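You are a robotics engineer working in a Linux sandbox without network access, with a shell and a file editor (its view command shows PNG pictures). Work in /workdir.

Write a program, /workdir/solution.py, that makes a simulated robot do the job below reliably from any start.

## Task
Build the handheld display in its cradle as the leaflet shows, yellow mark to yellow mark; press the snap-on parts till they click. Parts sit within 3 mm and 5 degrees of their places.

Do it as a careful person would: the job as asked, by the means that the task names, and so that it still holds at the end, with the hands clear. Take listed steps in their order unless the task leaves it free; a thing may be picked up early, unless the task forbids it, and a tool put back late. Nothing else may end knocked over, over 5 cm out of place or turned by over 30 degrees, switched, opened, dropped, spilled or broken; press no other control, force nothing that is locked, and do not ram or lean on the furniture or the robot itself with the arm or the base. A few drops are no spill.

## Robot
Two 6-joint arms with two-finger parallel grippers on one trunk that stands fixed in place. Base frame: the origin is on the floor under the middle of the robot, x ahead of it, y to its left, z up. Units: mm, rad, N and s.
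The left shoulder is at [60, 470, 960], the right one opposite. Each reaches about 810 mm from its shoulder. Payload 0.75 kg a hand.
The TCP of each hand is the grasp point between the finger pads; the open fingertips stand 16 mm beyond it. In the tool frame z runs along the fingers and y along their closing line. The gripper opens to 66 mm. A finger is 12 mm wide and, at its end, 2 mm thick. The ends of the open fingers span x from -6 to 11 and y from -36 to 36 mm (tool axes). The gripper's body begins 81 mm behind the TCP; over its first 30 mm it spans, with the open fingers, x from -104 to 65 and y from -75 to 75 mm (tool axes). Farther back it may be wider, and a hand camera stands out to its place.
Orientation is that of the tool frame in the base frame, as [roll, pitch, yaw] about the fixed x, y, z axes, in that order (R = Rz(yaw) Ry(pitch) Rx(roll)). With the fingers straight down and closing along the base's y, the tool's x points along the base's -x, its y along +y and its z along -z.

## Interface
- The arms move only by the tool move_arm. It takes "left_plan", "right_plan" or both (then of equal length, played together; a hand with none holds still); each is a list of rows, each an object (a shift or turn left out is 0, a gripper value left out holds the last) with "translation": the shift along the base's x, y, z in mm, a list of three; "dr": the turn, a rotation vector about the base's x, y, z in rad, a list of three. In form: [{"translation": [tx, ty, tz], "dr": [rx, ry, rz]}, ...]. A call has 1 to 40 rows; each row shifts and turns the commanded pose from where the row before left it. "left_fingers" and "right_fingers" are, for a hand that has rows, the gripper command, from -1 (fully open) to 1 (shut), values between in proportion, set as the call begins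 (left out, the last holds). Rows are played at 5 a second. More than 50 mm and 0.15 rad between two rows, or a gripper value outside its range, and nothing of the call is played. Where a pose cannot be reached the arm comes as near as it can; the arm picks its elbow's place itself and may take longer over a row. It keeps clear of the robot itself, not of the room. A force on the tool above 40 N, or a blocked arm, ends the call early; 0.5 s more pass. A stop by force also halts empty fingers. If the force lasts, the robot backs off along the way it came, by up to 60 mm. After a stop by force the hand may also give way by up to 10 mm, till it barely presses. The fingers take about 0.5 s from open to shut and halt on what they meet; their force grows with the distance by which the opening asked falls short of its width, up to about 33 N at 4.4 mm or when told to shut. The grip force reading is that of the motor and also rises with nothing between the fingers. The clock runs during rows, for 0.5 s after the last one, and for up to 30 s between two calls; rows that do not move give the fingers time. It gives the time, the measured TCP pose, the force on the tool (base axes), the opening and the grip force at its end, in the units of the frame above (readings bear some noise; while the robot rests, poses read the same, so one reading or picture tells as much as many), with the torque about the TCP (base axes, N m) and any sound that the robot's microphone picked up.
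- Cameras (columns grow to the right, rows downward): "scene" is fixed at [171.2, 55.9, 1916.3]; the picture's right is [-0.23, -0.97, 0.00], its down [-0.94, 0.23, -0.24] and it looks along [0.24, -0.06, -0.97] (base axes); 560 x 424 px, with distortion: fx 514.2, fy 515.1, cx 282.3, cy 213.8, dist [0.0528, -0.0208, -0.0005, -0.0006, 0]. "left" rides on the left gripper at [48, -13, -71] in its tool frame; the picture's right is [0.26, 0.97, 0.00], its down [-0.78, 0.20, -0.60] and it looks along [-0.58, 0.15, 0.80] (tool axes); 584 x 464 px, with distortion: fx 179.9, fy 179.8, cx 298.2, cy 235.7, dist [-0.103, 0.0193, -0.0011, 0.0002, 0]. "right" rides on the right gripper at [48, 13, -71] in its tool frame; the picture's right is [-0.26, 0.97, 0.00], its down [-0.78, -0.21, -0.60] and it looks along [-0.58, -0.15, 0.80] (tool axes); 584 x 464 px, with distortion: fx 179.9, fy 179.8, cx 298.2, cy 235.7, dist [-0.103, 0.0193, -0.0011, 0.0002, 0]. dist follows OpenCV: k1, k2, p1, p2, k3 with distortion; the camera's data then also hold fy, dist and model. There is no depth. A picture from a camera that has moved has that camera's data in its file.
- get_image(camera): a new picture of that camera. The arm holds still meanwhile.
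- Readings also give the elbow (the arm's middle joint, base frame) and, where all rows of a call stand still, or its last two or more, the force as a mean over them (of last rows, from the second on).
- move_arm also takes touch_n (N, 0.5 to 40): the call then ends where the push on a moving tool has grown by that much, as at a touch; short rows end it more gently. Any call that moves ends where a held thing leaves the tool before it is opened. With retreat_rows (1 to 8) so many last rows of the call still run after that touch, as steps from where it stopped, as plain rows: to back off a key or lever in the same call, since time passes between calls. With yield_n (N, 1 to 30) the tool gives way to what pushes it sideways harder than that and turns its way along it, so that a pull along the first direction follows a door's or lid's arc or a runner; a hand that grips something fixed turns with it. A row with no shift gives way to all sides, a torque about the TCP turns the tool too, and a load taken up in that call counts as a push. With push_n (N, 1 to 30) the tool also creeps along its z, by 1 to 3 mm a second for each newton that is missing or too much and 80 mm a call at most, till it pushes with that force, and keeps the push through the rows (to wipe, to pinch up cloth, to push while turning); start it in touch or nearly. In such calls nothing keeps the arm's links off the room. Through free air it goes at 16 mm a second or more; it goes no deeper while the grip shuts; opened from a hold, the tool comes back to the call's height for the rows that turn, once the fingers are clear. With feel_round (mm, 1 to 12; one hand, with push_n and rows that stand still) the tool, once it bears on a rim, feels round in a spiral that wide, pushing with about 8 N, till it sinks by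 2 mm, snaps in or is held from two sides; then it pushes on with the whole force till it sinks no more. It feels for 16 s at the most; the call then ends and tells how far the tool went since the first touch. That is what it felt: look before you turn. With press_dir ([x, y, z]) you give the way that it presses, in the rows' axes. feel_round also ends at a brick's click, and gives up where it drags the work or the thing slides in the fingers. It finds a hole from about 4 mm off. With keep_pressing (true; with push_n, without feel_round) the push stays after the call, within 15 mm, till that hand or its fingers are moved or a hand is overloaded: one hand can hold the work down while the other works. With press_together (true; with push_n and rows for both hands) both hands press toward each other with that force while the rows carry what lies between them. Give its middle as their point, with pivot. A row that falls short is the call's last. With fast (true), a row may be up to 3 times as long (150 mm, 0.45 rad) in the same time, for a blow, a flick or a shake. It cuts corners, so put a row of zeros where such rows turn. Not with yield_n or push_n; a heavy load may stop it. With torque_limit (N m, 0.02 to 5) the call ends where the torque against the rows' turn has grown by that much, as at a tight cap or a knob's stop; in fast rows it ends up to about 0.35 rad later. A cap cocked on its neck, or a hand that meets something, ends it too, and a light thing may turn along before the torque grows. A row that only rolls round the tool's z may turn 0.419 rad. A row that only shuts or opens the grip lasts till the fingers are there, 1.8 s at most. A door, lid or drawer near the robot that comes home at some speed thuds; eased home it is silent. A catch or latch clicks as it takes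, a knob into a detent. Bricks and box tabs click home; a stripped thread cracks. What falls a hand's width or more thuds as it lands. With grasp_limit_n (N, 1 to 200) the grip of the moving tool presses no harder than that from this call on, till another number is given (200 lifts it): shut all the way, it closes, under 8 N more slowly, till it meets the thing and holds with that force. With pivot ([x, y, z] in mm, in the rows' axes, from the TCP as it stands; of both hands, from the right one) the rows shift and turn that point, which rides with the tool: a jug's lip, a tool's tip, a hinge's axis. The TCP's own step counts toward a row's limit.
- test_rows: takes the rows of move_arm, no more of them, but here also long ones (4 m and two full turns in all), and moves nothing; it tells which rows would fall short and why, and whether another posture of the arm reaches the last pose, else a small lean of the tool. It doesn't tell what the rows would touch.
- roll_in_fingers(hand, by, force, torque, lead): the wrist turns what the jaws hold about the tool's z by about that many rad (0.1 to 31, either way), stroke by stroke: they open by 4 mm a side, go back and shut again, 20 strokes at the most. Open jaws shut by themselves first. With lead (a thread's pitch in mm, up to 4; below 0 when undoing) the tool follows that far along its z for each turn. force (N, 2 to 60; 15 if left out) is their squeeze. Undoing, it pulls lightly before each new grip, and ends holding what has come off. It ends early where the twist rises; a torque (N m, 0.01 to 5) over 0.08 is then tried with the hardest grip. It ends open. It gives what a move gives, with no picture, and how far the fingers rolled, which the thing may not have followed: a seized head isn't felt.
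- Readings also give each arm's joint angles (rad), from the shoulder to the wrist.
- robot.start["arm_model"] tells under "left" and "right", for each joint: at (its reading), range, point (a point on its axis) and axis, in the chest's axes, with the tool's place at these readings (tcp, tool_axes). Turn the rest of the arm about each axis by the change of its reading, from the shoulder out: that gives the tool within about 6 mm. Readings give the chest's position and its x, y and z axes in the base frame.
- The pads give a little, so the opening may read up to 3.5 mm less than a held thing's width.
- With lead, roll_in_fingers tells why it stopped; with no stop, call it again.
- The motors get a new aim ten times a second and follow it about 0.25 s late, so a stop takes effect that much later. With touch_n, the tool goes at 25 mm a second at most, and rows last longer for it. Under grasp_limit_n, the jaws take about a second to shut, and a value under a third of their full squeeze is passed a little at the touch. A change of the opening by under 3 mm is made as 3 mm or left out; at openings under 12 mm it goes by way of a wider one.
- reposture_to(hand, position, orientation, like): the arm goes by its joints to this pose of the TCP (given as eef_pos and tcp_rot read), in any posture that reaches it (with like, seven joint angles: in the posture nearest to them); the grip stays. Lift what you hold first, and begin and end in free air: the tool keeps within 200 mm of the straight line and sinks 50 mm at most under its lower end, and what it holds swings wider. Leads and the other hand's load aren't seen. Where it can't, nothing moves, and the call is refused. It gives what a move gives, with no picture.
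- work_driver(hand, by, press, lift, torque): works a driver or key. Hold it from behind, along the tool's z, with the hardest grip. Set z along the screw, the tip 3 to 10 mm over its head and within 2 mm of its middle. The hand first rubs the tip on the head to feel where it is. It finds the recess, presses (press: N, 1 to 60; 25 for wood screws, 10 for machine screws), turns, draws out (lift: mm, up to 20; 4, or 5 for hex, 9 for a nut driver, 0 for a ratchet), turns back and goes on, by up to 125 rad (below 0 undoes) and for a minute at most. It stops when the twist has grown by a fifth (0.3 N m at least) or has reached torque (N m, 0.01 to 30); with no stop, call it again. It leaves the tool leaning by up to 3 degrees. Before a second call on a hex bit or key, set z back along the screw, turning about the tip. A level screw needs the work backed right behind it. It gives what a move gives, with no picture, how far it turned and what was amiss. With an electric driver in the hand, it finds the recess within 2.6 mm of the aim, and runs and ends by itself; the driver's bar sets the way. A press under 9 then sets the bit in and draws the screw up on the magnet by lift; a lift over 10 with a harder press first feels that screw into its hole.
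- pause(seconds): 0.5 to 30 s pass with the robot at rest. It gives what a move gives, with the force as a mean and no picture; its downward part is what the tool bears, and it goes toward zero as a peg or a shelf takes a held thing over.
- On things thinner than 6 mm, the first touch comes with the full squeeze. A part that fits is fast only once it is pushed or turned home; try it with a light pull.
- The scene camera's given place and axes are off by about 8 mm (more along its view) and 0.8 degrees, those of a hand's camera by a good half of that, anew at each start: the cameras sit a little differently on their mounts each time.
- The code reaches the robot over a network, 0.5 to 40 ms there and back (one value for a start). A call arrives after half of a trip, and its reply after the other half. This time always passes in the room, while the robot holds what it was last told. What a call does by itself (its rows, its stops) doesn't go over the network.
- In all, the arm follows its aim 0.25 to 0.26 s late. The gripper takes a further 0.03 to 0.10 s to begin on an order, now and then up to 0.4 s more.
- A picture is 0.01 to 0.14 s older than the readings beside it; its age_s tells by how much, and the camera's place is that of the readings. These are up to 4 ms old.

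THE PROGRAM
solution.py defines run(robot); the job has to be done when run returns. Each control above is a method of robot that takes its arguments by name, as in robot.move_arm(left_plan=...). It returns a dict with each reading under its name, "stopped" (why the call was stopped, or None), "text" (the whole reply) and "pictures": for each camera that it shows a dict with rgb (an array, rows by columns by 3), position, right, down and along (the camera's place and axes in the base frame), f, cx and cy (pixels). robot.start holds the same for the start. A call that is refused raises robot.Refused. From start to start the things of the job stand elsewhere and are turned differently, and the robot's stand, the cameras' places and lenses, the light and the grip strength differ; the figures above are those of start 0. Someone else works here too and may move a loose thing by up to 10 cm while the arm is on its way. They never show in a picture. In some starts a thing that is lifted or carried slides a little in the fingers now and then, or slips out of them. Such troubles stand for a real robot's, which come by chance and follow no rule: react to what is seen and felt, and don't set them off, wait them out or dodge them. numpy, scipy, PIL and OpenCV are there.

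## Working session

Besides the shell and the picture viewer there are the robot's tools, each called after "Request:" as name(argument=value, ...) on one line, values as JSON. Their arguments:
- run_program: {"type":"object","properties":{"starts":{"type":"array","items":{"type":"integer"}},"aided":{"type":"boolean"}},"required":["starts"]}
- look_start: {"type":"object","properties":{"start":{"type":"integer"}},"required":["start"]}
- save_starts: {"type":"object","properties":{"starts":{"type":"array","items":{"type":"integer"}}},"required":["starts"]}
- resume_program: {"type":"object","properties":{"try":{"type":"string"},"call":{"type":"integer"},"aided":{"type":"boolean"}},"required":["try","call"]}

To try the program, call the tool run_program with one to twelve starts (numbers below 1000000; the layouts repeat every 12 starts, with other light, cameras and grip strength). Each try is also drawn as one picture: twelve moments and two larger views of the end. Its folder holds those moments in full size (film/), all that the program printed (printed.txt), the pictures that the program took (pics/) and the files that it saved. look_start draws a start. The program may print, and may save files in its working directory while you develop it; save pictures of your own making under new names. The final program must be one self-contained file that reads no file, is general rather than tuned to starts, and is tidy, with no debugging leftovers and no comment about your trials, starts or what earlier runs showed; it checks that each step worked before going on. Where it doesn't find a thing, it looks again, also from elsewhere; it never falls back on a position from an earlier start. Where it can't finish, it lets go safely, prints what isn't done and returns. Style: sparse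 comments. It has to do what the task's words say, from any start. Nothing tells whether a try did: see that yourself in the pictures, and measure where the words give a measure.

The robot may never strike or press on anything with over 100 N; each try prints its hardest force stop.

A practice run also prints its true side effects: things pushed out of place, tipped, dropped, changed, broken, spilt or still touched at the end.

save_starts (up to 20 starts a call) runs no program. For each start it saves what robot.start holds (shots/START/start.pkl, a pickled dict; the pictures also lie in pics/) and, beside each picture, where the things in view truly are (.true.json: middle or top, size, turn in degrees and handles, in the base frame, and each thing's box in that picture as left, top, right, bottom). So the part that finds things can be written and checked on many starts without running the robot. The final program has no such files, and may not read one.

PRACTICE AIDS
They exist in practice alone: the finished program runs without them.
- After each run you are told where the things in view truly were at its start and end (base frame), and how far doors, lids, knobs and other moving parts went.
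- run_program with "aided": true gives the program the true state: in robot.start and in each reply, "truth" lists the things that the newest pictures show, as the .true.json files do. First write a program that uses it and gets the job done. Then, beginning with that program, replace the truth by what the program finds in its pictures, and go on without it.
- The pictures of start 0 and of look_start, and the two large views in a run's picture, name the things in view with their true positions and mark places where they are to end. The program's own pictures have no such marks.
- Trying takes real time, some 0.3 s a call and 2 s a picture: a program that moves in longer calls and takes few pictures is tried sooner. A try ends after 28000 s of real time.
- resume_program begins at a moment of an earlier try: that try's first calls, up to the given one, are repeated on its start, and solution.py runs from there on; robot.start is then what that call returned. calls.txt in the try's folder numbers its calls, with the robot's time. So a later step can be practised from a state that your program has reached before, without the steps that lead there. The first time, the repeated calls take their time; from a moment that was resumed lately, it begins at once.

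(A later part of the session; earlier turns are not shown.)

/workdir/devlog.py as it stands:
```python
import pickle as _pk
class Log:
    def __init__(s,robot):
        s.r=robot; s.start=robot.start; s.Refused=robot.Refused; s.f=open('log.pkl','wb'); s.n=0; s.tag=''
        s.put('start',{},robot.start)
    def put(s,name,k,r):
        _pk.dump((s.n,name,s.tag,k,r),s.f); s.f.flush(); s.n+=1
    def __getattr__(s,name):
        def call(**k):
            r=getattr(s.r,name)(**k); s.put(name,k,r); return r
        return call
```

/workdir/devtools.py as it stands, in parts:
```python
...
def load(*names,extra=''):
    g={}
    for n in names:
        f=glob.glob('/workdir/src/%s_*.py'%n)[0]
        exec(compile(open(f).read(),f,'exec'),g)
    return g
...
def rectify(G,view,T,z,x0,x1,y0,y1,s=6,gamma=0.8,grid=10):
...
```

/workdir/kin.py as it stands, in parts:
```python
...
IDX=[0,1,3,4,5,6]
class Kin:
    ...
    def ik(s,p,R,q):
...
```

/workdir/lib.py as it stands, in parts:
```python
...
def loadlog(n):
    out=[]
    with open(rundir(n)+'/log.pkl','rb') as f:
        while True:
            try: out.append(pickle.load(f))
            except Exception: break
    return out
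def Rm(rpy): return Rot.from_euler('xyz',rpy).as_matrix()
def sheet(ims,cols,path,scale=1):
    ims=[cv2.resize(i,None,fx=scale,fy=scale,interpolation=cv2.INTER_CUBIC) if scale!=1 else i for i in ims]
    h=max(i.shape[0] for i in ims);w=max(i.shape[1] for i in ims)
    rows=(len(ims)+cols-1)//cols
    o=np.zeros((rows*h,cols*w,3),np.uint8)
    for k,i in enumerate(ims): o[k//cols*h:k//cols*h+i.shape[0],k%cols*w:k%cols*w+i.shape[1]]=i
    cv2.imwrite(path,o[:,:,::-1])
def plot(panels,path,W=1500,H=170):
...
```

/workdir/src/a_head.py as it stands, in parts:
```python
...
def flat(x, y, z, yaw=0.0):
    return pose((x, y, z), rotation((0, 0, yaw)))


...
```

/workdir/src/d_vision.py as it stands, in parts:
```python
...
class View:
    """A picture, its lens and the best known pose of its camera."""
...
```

View /workdir/tmp/a.png

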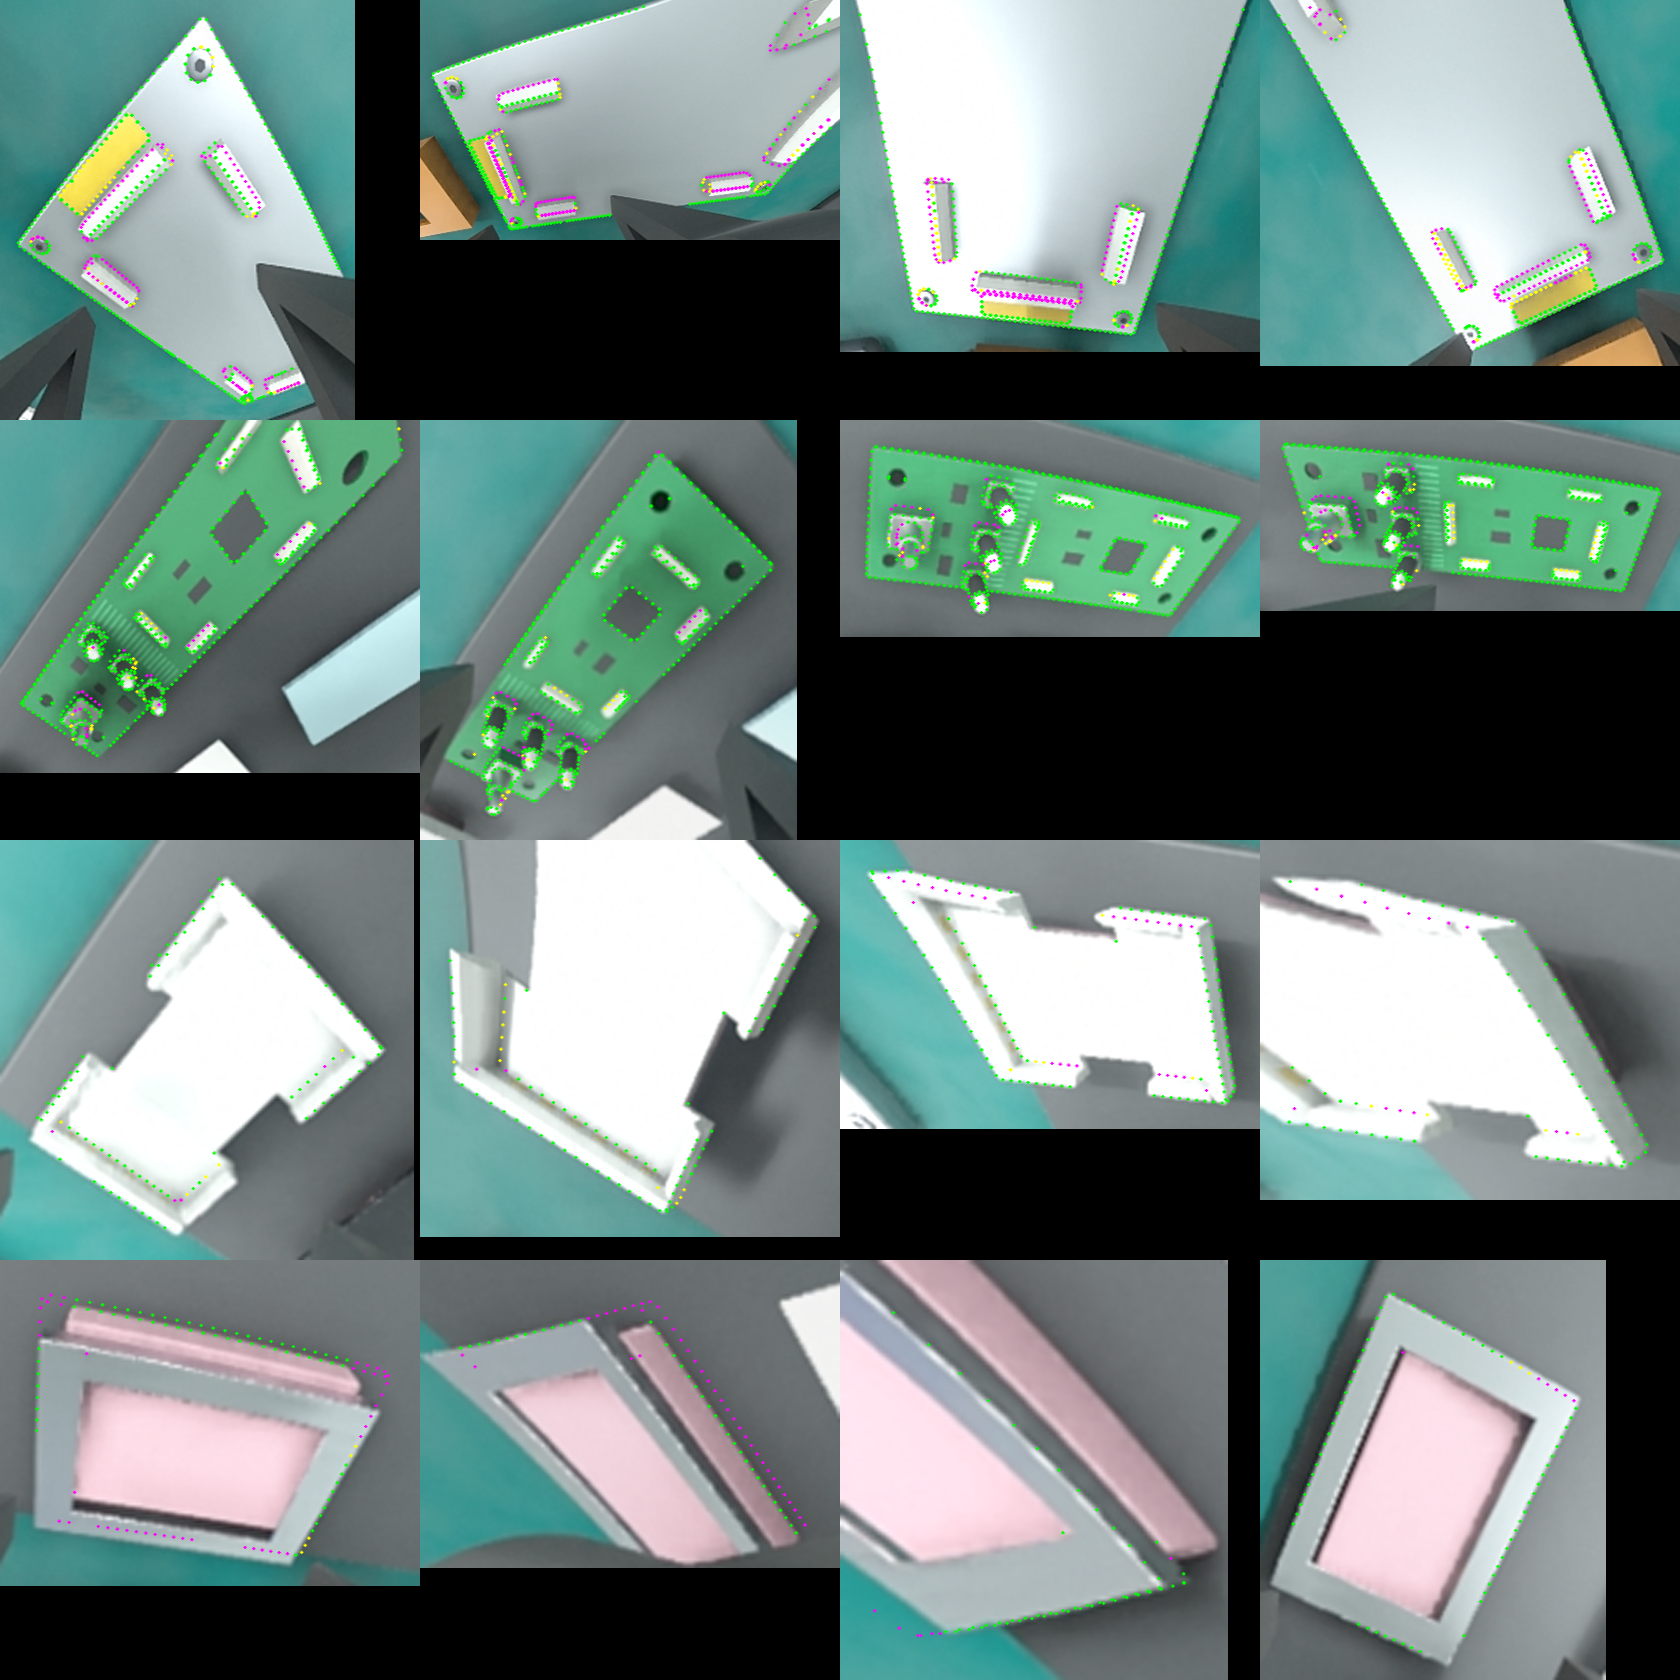

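```bash
cd /workdir && cat > plot3.py <<'E'
from lib import *; from kin import *
import sys
L=loadlog(int(sys.argv[1])); st=L[0][4]; k=Kin(st,'right')
J=[];QC=[];QM=[];T=[]
for n,name,tag,a,r in L[1:]:
    if not isinstance(tag,tuple): continue
    q=np.array(r['right_joint angles'])[IDX];T.append(r['clock'])
    J.append(tag[0]);QC.append(tag[1]);QM.append(k.ik(np.array(r['right_eef_pos']),Rm(r['right_tcp_rot']),q))
J=np.array(J);QC=np.array(QC);QM=np.array(QM)
plot([[(QC[:,j]-QC[0,j])*1000,(QM[:,j]-QC[0,j])*1000] for j in range(6)],'tmp/a.png',1700,260)
print(np.diff(T)[:20]);print(L[3][4]['text']);print(L[10][4]['text']);print(L[10][4].keys())
E
python3 plot3.py 7
```

```text
[0.7 0.7 0.7 0.8 0.7 0.7 0.7 0.7 0.7 0.7 0.7 0.8 0.7 0.7 0.7 0.7 0.7 0.7
 0.7 0.7]
right hand would fall short: row 1 (row 1: joint 2 at its end (1 is at the shoulder); short by 214.0 mm and 0.0 rad; no clear posture reaches the last pose from here)
clock: 8.7
left_eef_pos: [328.8, 374.3, 1044.6]
left_tcp_rot: [3.137, -0.018, -3.14]
left_contact_force: [4.0, -1.7, 0.9]
left_ft_torque: [0.04, 0.02, 0.05]
left_gripper_width: 65.9
left_grip_force: 0.1
left_joint angles: [0.342, -0.229, 0.0, 1.871, 0.002, 1.518, 0.342]
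left_elbow: [50.0, 472.9, 1265.9]
right_eef_pos: [482.2, -47.1, 841.7]
right_tcp_rot: [-3.129, -0.422, 1.578]
right_contact_force: [-10.1, -9.7, 1.4]
right_ft_torque: [0.06, -0.13, -0.02]
right_gripper_width: 65.9
right_grip_force: 0.1
right_joint angles: [0.675, 0.826, 0.0, 1.072, 0.396, 1.019, 2.065]
right_elbow: [263.0, -307.1, 1120.0]
right joints allow a turn about the tool's z of: [0.873, -5.061]
chest position: [-0.1, 0.0, 959.9]
chest axes: [[1.0, 0.0, 0.0], [0.0, 1.0, 0.0], [0.0, 0.0, 1.0]]
dict_keys(['stopped', 'text', 'clock', 'left_eef_pos', 'left_tcp_rot', 'left_contact_force', 'left_ft_torque', 'left_gripper_width', 'left_grip_force', 'left_joint angles', 'left_elbow', 'right_eef_pos', 'right_tcp_rot', 'right_contact_force', 'right_ft_torque', 'right_gripper_width', 'right_grip_force', 'right_joint angles', 'right_elbow', "right joints allow a turn about the tool's z of", 'chest position', 'chest axes', 'pictures'])
```

View /workdir/tmp/a.png

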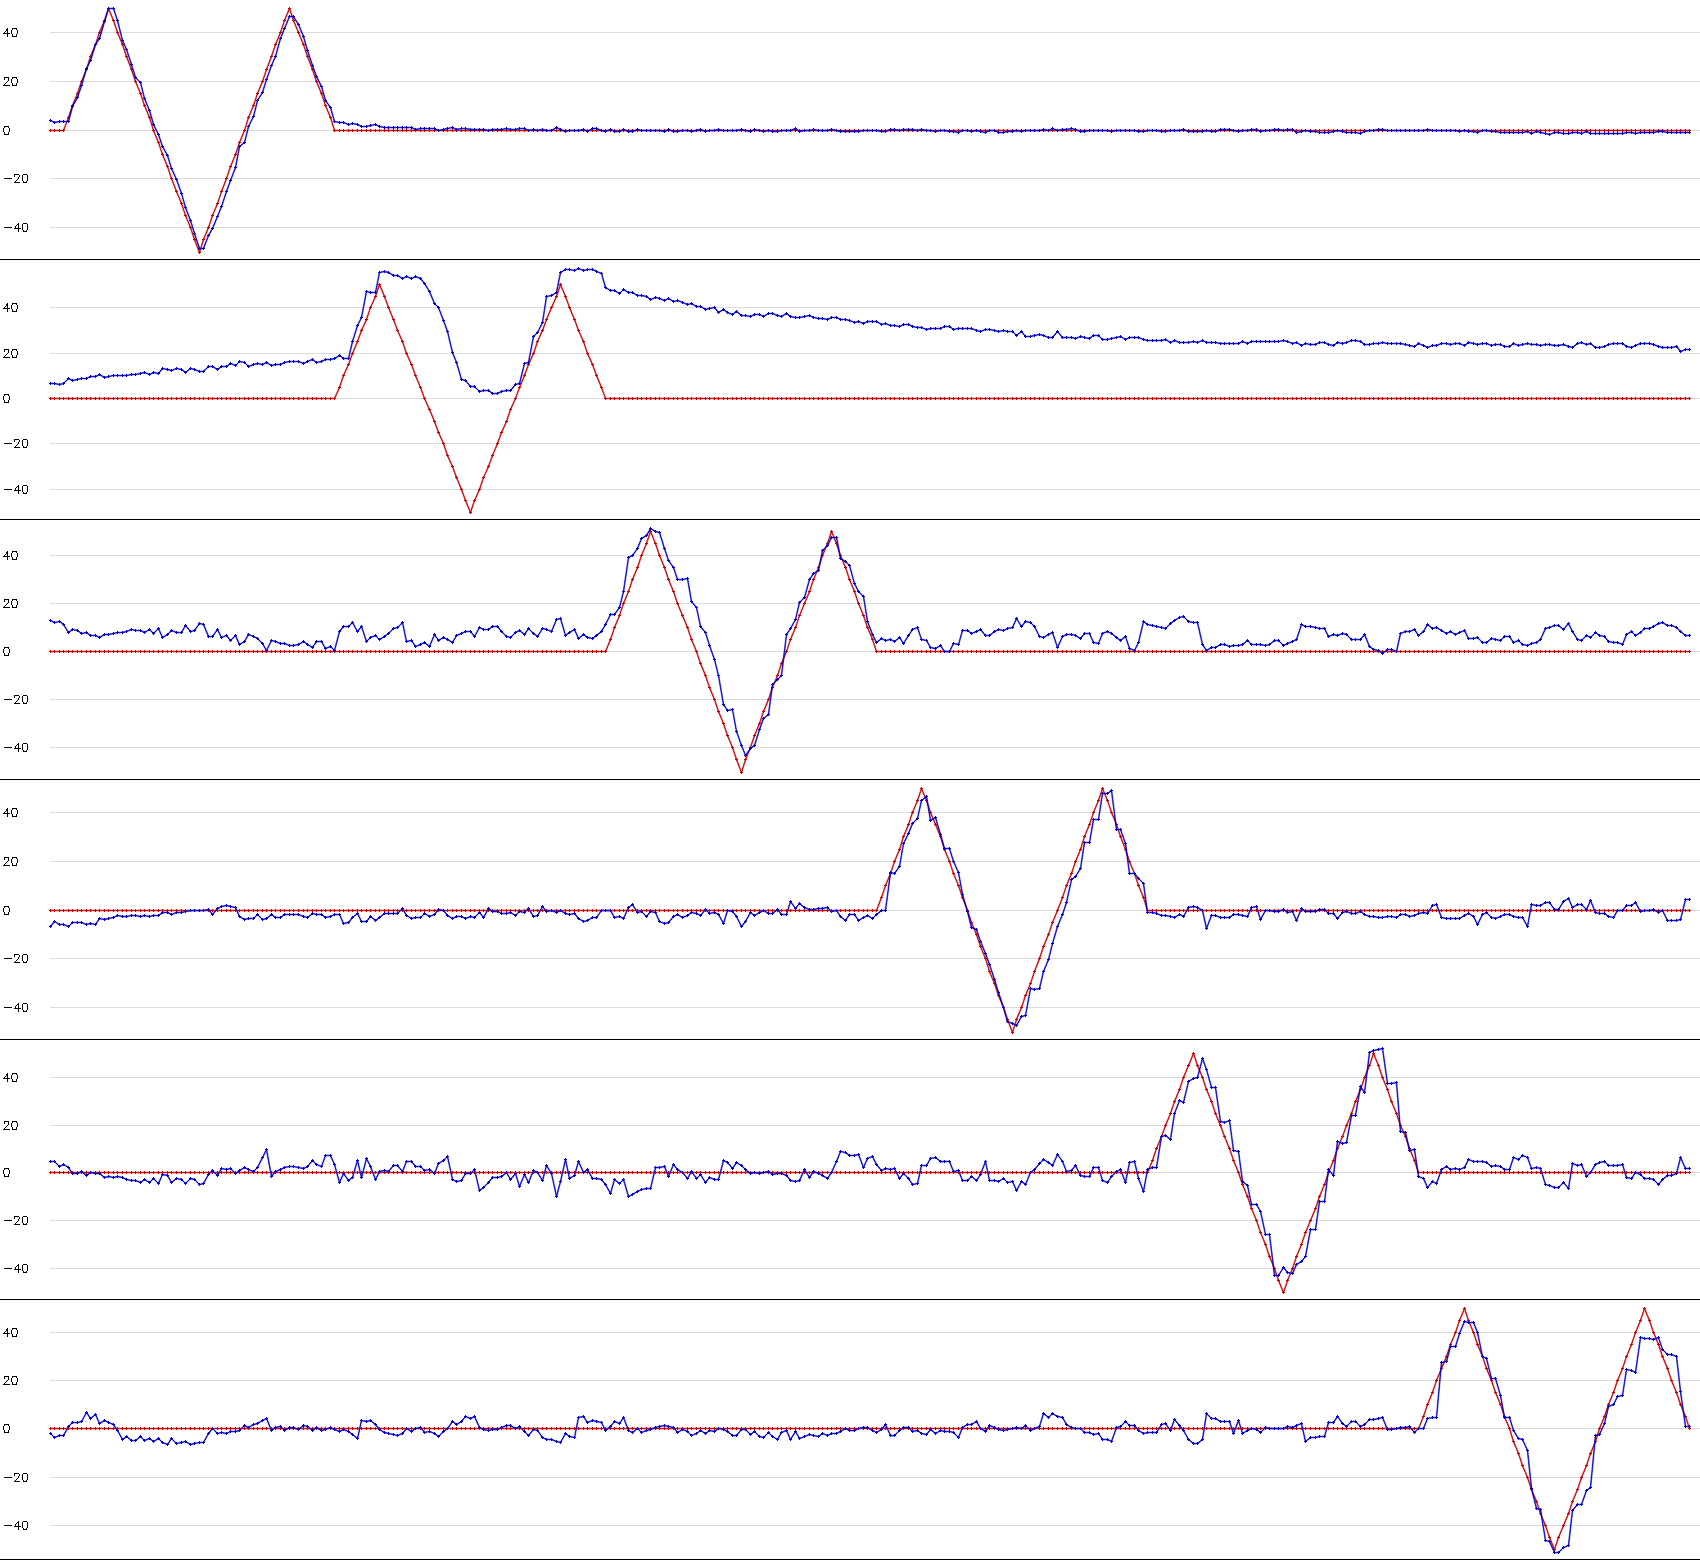

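```bash
cd /workdir && cat > exp5.py <<'E'
def Rm(rpy): return Rot.from_euler('xyz',rpy).as_matrix()
DOWN=np.diag([-1.,1,-1])
def toolR(az,tilt):
    return Rot.from_euler('z',az+180,degrees=True).as_matrix()@Rot.from_euler('y',tilt,degrees=True).as_matrix()@DOWN
def run(robot):
    robot=Log(robot)
    h='right'
    robot.move_arm(left_plan=[{'translation':[0,30,0]}]*8)
    p=np.array([490,-50,900.]);R=toolR(90,25)
    r=robot.reposture_to(hand=h,position=p.tolist(),orientation=Rot.from_matrix(R).as_euler('xyz').tolist())
    def seq(tag,n,rows,**k):
        robot.tag=tag
        for i in range(n): robot.move_arm(right_plan=[{'translation':list(t)} for t in rows],**k)
    seq('down',1,[(0,0,-10)]*3)
    seq('zero',20,[(0,0,0)])
    seq('tiny',25,[(0,0,-.02)])
    seq('0.2',25,[(0,0,-.2)])
    seq('1',25,[(0,0,-1)])
    seq('up',1,[(0,0,20)]*4);seq('down',1,[(0,0,-10)]*4)
    seq('1hold',20,[(0,0,-1)]+[(0,0,0)]*4)
    seq('slow',15,[(0,0,-.2)]*5)
    seq('up',1,[(0,0,20)]*4);seq('down',1,[(0,0,-10)]*4)
    seq('touch',20,[(0,0,-1)],touch_n=20)
    seq('fast',15,[(0,0,-1)],fast=True)
    robot.tag='pause'
    for i in range(10): robot.pause(seconds=1)
E
cat devlog.py kin.py exp5.py > solution.py
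```

```text
(no output)
```

Request:
run_program(starts=[4,5])

```text
start 4: the program ran to its end; ended at 171 s after 182 calls; force stops 0; side effects: none; picture: runs/009_start4/film.png
truly, at the start (base frame, mm): back shell middle [411.0, -209.0, 752.0], turned -76.0 degrees; round speaker middle [518.0, -354.0, 745.0], turned -91.0 degrees; white spacer middle [612.0, -226.0, 752.0], turned -90.0 degrees; white spacer middle [612.0, -278.0, 752.0], turned -90.0 degrees; white spacer middle [612.0, -330.0, 752.0], turned -90.0 degrees; white spacer middle [612.0, -382.0, 752.0], turned -90.0 degrees; circuit board middle [474.0, 340.0, 771.0], turned -86.0 degrees; light guide middle [558.0, 385.0, 758.0], turned -91.0 degrees; diffuser middle [561.0, 293.0, 757.0], turned -88.0 degrees; black screen middle [564.0, 201.0, 758.0], turned -85.0 degrees; battery middle [383.0, -391.0, 745.0], turned -115.0 degrees; backlight frame middle [479.0, 196.0, 763.0], turned -88.0 degrees; steel bezel middle [646.0, 296.0, 756.0], turned -88.0 degrees; front cover middle [543.0, -230.0, 751.0], turned -90.0 degrees; red key cap middle [662.0, -226.0, 752.0], turned -90.0 degrees; yellow key cap middle [662.0, -278.0, 752.0], turned -90.0 degrees
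truly, at the end (base frame, mm): back shell middle [411.0, -209.0, 752.0], turned -76.0 degrees; round speaker middle [518.0, -354.0, 745.0], turned -91.0 degrees; white spacer middle [612.0, -226.0, 752.0], turned -90.0 degrees; white spacer middle [612.0, -278.0, 752.0], turned -90.0 degrees; white spacer middle [612.0, -330.0, 752.0], turned -90.0 degrees; white spacer middle [612.0, -382.0, 752.0], turned -90.0 degrees; circuit board middle [474.0, 340.0, 771.0], turned -86.0 degrees; light guide middle [558.0, 385.0, 758.0], turned -91.0 degrees; diffuser middle [561.0, 293.0, 757.0], turned -88.0 degrees; black screen middle [564.0, 201.0, 758.0], turned -85.0 degrees; battery middle [383.0, -391.0, 745.0], turned -115.0 degrees; backlight frame middle [479.0, 196.0, 763.0], turned -88.0 degrees; steel bezel middle [646.0, 296.0, 756.0], turned -88.0 degrees; front cover middle [543.0, -230.0, 751.0], turned -90.0 degrees; red key cap middle [662.0, -226.0, 752.0], turned -90.0 degrees; yellow key cap middle [662.0, -278.0, 752.0], turned -90.0 degrees

start 5: the program ran to its end; ended at 169 s after 182 calls; force stops 0; side effects: none; picture: runs/009_start5/film.png
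truly, at the start (base frame, mm): back shell middle [442.0, -231.0, 752.0], turned -78.0 degrees; round speaker middle [434.0, -431.0, 745.0], turned -93.0 degrees; white spacer middle [614.0, -255.0, 752.0], turned -74.0 degrees; white spacer middle [628.0, -305.0, 752.0], turned -74.0 degrees; white spacer middle [643.0, -355.0, 752.0], turned -74.0 degrees; white spacer middle [658.0, -405.0, 752.0], turned -74.0 degrees; circuit board middle [351.0, 302.0, 771.0], turned -88.0 degrees; light guide middle [436.0, 343.0, 758.0], turned -93.0 degrees; diffuser middle [435.0, 251.0, 757.0], turned -90.0 degrees; black screen middle [435.0, 159.0, 758.0], turned -87.0 degrees; battery middle [329.0, -398.0, 745.0], turned -119.0 degrees; backlight frame middle [350.0, 157.0, 763.0], turned -90.0 degrees; steel bezel middle [520.0, 250.0, 756.0], turned -90.0 degrees; front cover middle [535.0, -235.0, 751.0], turned -88.0 degrees; red key cap middle [662.0, -241.0, 752.0], turned -74.0 degrees; yellow key cap middle [676.0, -291.0, 752.0], turned -74.0 degrees
truly, at the end (base frame, mm): back shell middle [442.0, -231.0, 752.0], turned -78.0 degrees; round speaker middle [434.0, -431.0, 745.0], turned -93.0 degrees; white spacer middle [614.0, -255.0, 752.0], turned -74.0 degrees; white spacer middle [628.0, -305.0, 752.0], turned -74.0 degrees; white spacer middle [643.0, -355.0, 752.0], turned -74.0 degrees; white spacer middle [658.0, -405.0, 752.0], turned -74.0 degrees; circuit board middle [351.0, 302.0, 771.0], turned -88.0 degrees; light guide middle [436.0, 343.0, 758.0], turned -93.0 degrees; diffuser middle [435.0, 251.0, 757.0], turned -90.0 degrees; black screen middle [435.0, 159.0, 758.0], turned -87.0 degrees; battery middle [329.0, -398.0, 745.0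], turned -119.0 degrees; backlight frame middle [350.0, 157.0, 763.0], turned -90.0 degrees; steel bezel middle [520.0, 250.0, 756.0], turned -90.0 degrees; front cover middle [535.0, -235.0, 751.0], turned -88.0 degrees; red key cap middle [662.0, -241.0, 752.0], turned -74.0 degrees; yellow key cap middle [676.0, -291.0, 752.0], turned -74.0 degrees
```

```bash
cd /workdir; ls -la --time-style=full-iso runs/009_start4 runs/009_start5 | grep -E "log|calls"; cat > plot5.py <<'E'
from lib import *; from kin import *
import sys
np.set_printoptions(precision=2,suppress=True,linewidth=200)
pan=[]
for d in sys.argv[1:]:
    L=loadlog(d); st=L[0][4]; k=Kin(st,'right')
    E=[];DQ=[];TG=[];F=[]
    for n,name,tag,a,r in L[1:]:
        if name=='reposture_to': p=np.array(a['position']);R=Rm(a['orientation'])
        if not tag: continue
        for row in a.get('right_plan',[]): p=p+row['translation']
        q=np.array(r['right_joint angles'])[IDX];qm=k.ik(np.array(r['right_eef_pos']),Rm(r['right_tcp_rot']),q)
        E.append(np.array(r['right_eef_pos'])-p);DQ.append((qm-k.ik(p,R,q))*1000);TG.append(tag);F.append(r['right_contact_force'])
    E=np.array(E);DQ=np.array(DQ);TG=np.array(TG)
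    for t in dict.fromkeys(TG):
        m=TG==t
        if t not in('up','down'): print(t.ljust(6),'step sd',np.diff(E[m],axis=0).std(0),np.diff(DQ[m],axis=0).std(0),'sd',E[m].std(0))
    pan+=[list((E-np.median(E,0)).clip(-5,5).T),list(DQ.T[:3].clip(-20,25)),list(DQ.T[3:]),list(np.array(F).T)]
plot(pan,'tmp/a.png',1700,210)
E
python3 plot5.py runs/009_start4 runs/009_start5
```

```text
-rw-r--r--  1 agent agent    3562 1970-01-01 00:00:00.000000000 +0000 calls.txt
-rw-r--r--  1 agent agent 2705740 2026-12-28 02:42:19.532227874 +0000 log.pkl
-rw-r--r--  1 agent agent    3561 1970-01-01 00:00:00.000000000 +0000 calls.txt
-rw-r--r--  1 agent agent 2705961 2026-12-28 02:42:17.504606483 +0000 log.pkl
zero   step sd [0.09 0.18 0.1 ] [0.36 1.   1.91 0.78 1.75 0.89] sd [0.17 0.42 1.24]
tiny   step sd [0.04 0.09 0.13] [0.2  0.58 0.96 0.53 1.03 0.47] sd [0.05 0.17 0.63]
0.2    step sd [0.13 0.08 0.1 ] [0.22 0.47 0.82 0.56 0.57 0.83] sd [0.42 0.18 0.64]
1      step sd [0.35 0.21 0.8 ] [0.23 1.51 2.35 0.83 2.8  1.55] sd [0.41 0.33 1.19]
1hold  step sd [0.33 0.24 0.76] [0.42 0.62 2.   1.13 2.26 1.71] sd [0.52 0.3  1.69]
slow   step sd [0.28 0.19 0.61] [0.15 0.83 2.12 1.03 2.38 1.  ] sd [0.26 0.19 0.65]
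touch  step sd [0.2  0.18 0.54] [0.33 0.79 2.01 1.03 2.59 1.45] sd [0.38 0.51 3.5 ]
fast   step sd [0.42 0.27 0.99] [0.33 1.87 2.49 0.82 2.35 1.54] sd [0.43 0.35 0.9 ]
pause  step sd [0.2  0.15 0.32] [0.12 0.71 1.78 0.74 1.08 0.82] sd [0.18 0.15 0.78]
zero   step sd [0.12 0.1  0.14] [0.35 0.55 1.29 0.89 1.16 0.98] sd [0.42 0.13 1.16]
tiny   step sd [0.06 0.05 0.07] [0.19 0.5  0.99 0.69 1.04 0.78] sd [0.17 0.07 0.55]
0.2    step sd [0.07 0.13 0.08] [0.37 0.54 1.04 0.65 1.32 0.99] sd [0.32 0.19 0.78]
1      step sd [0.39 0.26 0.83] [0.41 1.18 2.37 1.19 1.77 1.98] sd [0.56 0.33 1.26]
1hold  step sd [0.15 0.24 0.42] [0.43 1.41 2.29 0.85 2.32 1.69] sd [0.17 0.21 1.67]
slow   step sd [0.27 0.23 0.6 ] [0.39 0.8  2.22 1.1  1.84 0.73] sd [0.18 0.16 0.62]
touch  step sd [0.29 0.21 0.59] [0.24 1.13 2.6  0.89 2.58 1.15] sd [0.78 0.6  2.64]
fast   step sd [0.28 0.24 0.68] [0.36 0.82 1.43 1.14 1.73 1.91] sd [0.36 0.22 0.6 ]
pause  step sd [0.05 0.14 0.09] [0.35 0.67 1.17 0.84 1.38 0.72] sd [0.19 0.16 0.84]
```

View /workdir/tmp/a.png

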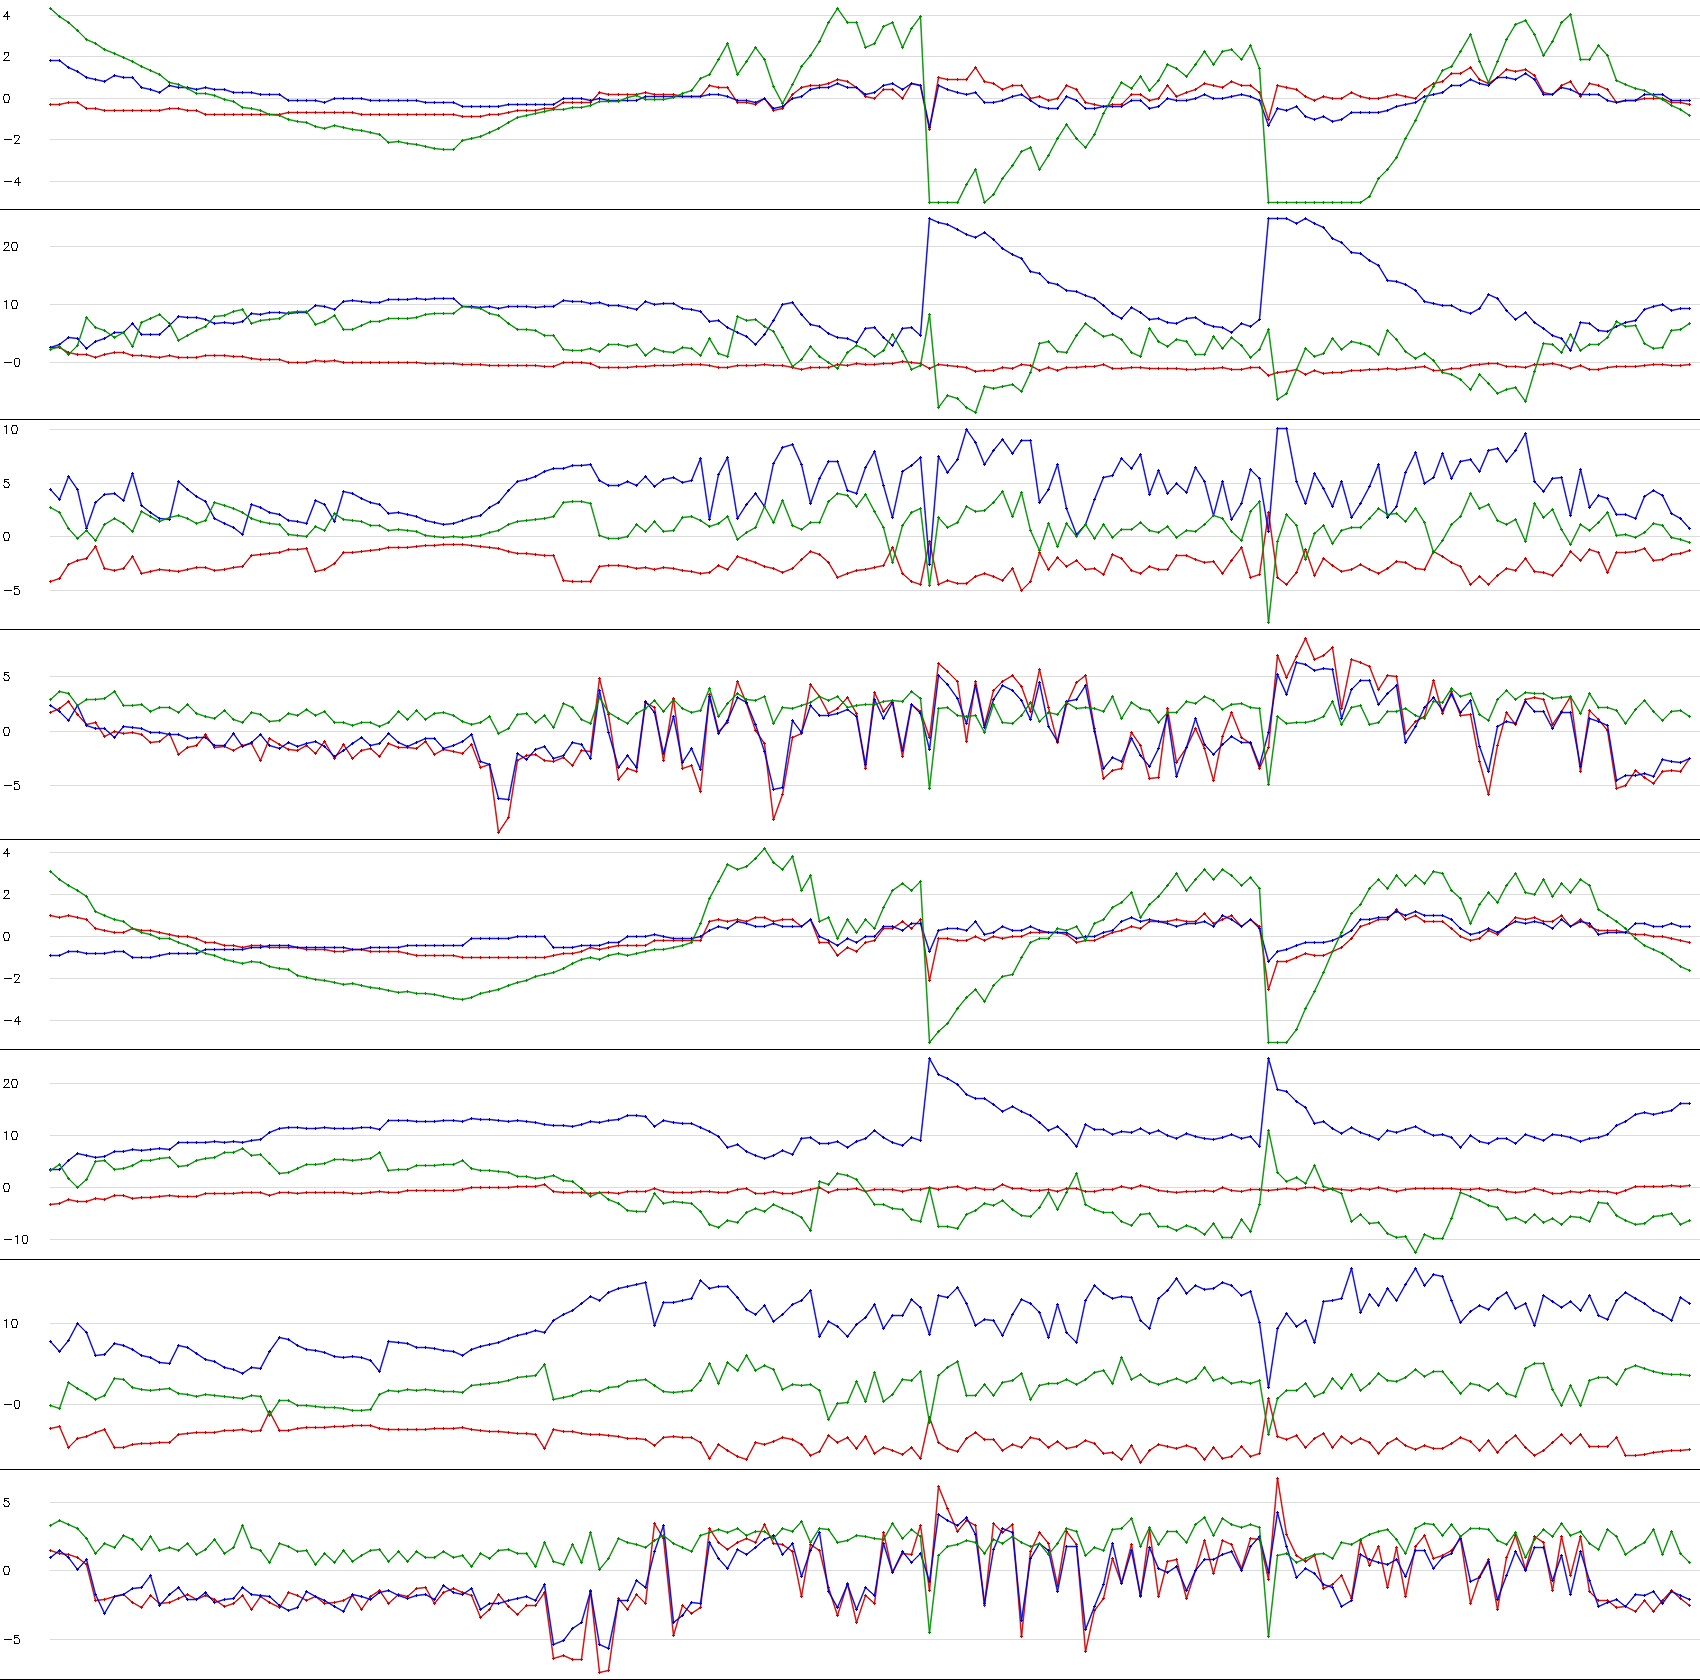

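```bash
cd /workdir
cat > r2.py <<'E'
from mdl import *
ims=[]
for i in range(12):
    d=pickle.load(open(f'shots/{i}/start.pkl','rb'))
    T=flat(500,0,740)
    a=rectify(G,View(d['pictures']['scene']),T,10,-250,270,-500,500,.52,grid=100,gamma=.8)
    ims.append(a)
    th={}
    for c in('scene','left','right'):
        for t in json.load(open(f'shots/{i}/pics/000_{c}.true.json'))['things']: th[t['name']+str(t['centre'] if 'spacer' in t['name'] else '')]=t
    print(i,' '.join('%s(%d,%d,%d)'%(n.split()[-1][:5] if 'cap' not in n else n[:3],*t['centre'][:2],t['yaw']) for n,t in th.items() if 'spacer' not in n))
sheet(ims,6,'tmp/a.png')
E
python3 r2.py
```

```text
0 shell(356,-126,-111) speak(441,-402,-122) board(342,342,-100) guide(434,365,-105) diffu(414,275,-102) scree(395,185,-99) batte(372,-347,-84) frame(311,200,-102) bezel(497,257,-102) cover(475,-222,-102) red(681,-241,-87) yel(684,-293,-87)
1 shell(367,-188,-75) speak(514,-385,-105) board(401,339,-74) guide(474,400,-79) diffu(496,311,-76) scree(518,221,-73) batte(462,-358,-94) frame(436,198,-76) bezel(578,331,-76) cover(525,-208,-97) red(677,-213,-86) yel(681,-265,-86)
2 shell(398,-260,-73) speak(557,-339,-88) board(398,345,-71) guide(467,410,-76) diffu(494,322,-73) scree(520,233,-70) batte(456,-430,-109) frame(439,206,-73) bezel(575,346,-73) cover(517,-217,-70) red(661,-255,-87) yel(664,-307,-87) gre(666,-359,-87)
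3 shell(368,-240,-99) speak(489,-441,-77) board(440,408,-109) guide(534,417,-114) diffu(502,331,-111) scree(470,245,-108) batte(378,-370,-73) frame(389,272,-111) bezel(582,301,-111) cover(519,-223,-104) red(664,-239,-89) yel(665,-291,-89)
4 shell(411,-209,-76) speak(518,-354,-91) board(474,340,-86) guide(558,385,-91) diffu(561,293,-88) scree(564,201,-85) batte(383,-391,-115) frame(479,196,-88) bezel(646,296,-88) cover(543,-230,-90) red(662,-226,-90) yel(662,-278,-90)
5 shell(442,-231,-78) speak(434,-431,-93) board(351,302,-88) guide(436,343,-93) diffu(435,251,-90) scree(435,159,-87) batte(329,-398,-119) frame(350,157,-90) bezel(520,250,-90) cover(535,-235,-88) red(662,-241,-74) yel(676,-291,-74)
6 shell(423,-239,-105) speak(503,-395,-77) board(432,340,-65) guide(494,413,-70) diffu(530,328,-67) scree(567,244,-64) batte(444,-396,-76) frame(490,207,-67) bezel(608,362,-67) cover(525,-284,-94) red(669,-226,-88) yel(671,-278,-88)
7 shell(341,-216,-102) speak(490,-365,-57) board(453,327,-87) guide(537,370,-92) diffu(538,278,-89) scree(539,186,-86) batte(405,-356,-64) frame(454,182,-89) bezel(623,279,-89) cover(520,-218,-96) red(665,-228,-93) yel(663,-280,-93)
8 shell(326,-147,-111) speak(508,-358,-127) board(470,315,-94) guide(559,347,-99) diffu(549,256,-96) scree(539,165,-93) batte(341,-297,-64) frame(454,171,-96) bezel(633,247,-96) cover(489,-227,-111) red(674,-225,-90) yel(674,-277,-90)
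9 shell(425,-260,-81) speak(477,-400,-72) board(390,362,-74) guide(463,423,-79) diffu(485,334,-76) scree(506,244,-73) batte(399,-431,-84) frame(425,221,-76) bezel(567,354,-76) cover(525,-249,-80) red(705,-188,-105) yel(692,-238,-105)
10 shell(367,-185,-56) speak(494,-400,-90) board(463,367,-101) guide(555,389,-106) diffu(535,299,-103) scree(514,210,-100) batte(407,-392,-117) frame(430,226,-103) bezel(617,280,-103) cover(534,-234,-104) red(677,-229,-92) yel(675,-281,-92)
11 shell(355,-150,-124) speak(424,-415,-124) board(470,325,-86) guide(554,370,-91) diffu(557,278,-88) scree(560,186,-85) batte(324,-403,-81) frame(475,180,-88) bezel(642,281,-88) cover(500,-218,-81) red(655,-248,-89) yel(657,-300,-89)
```

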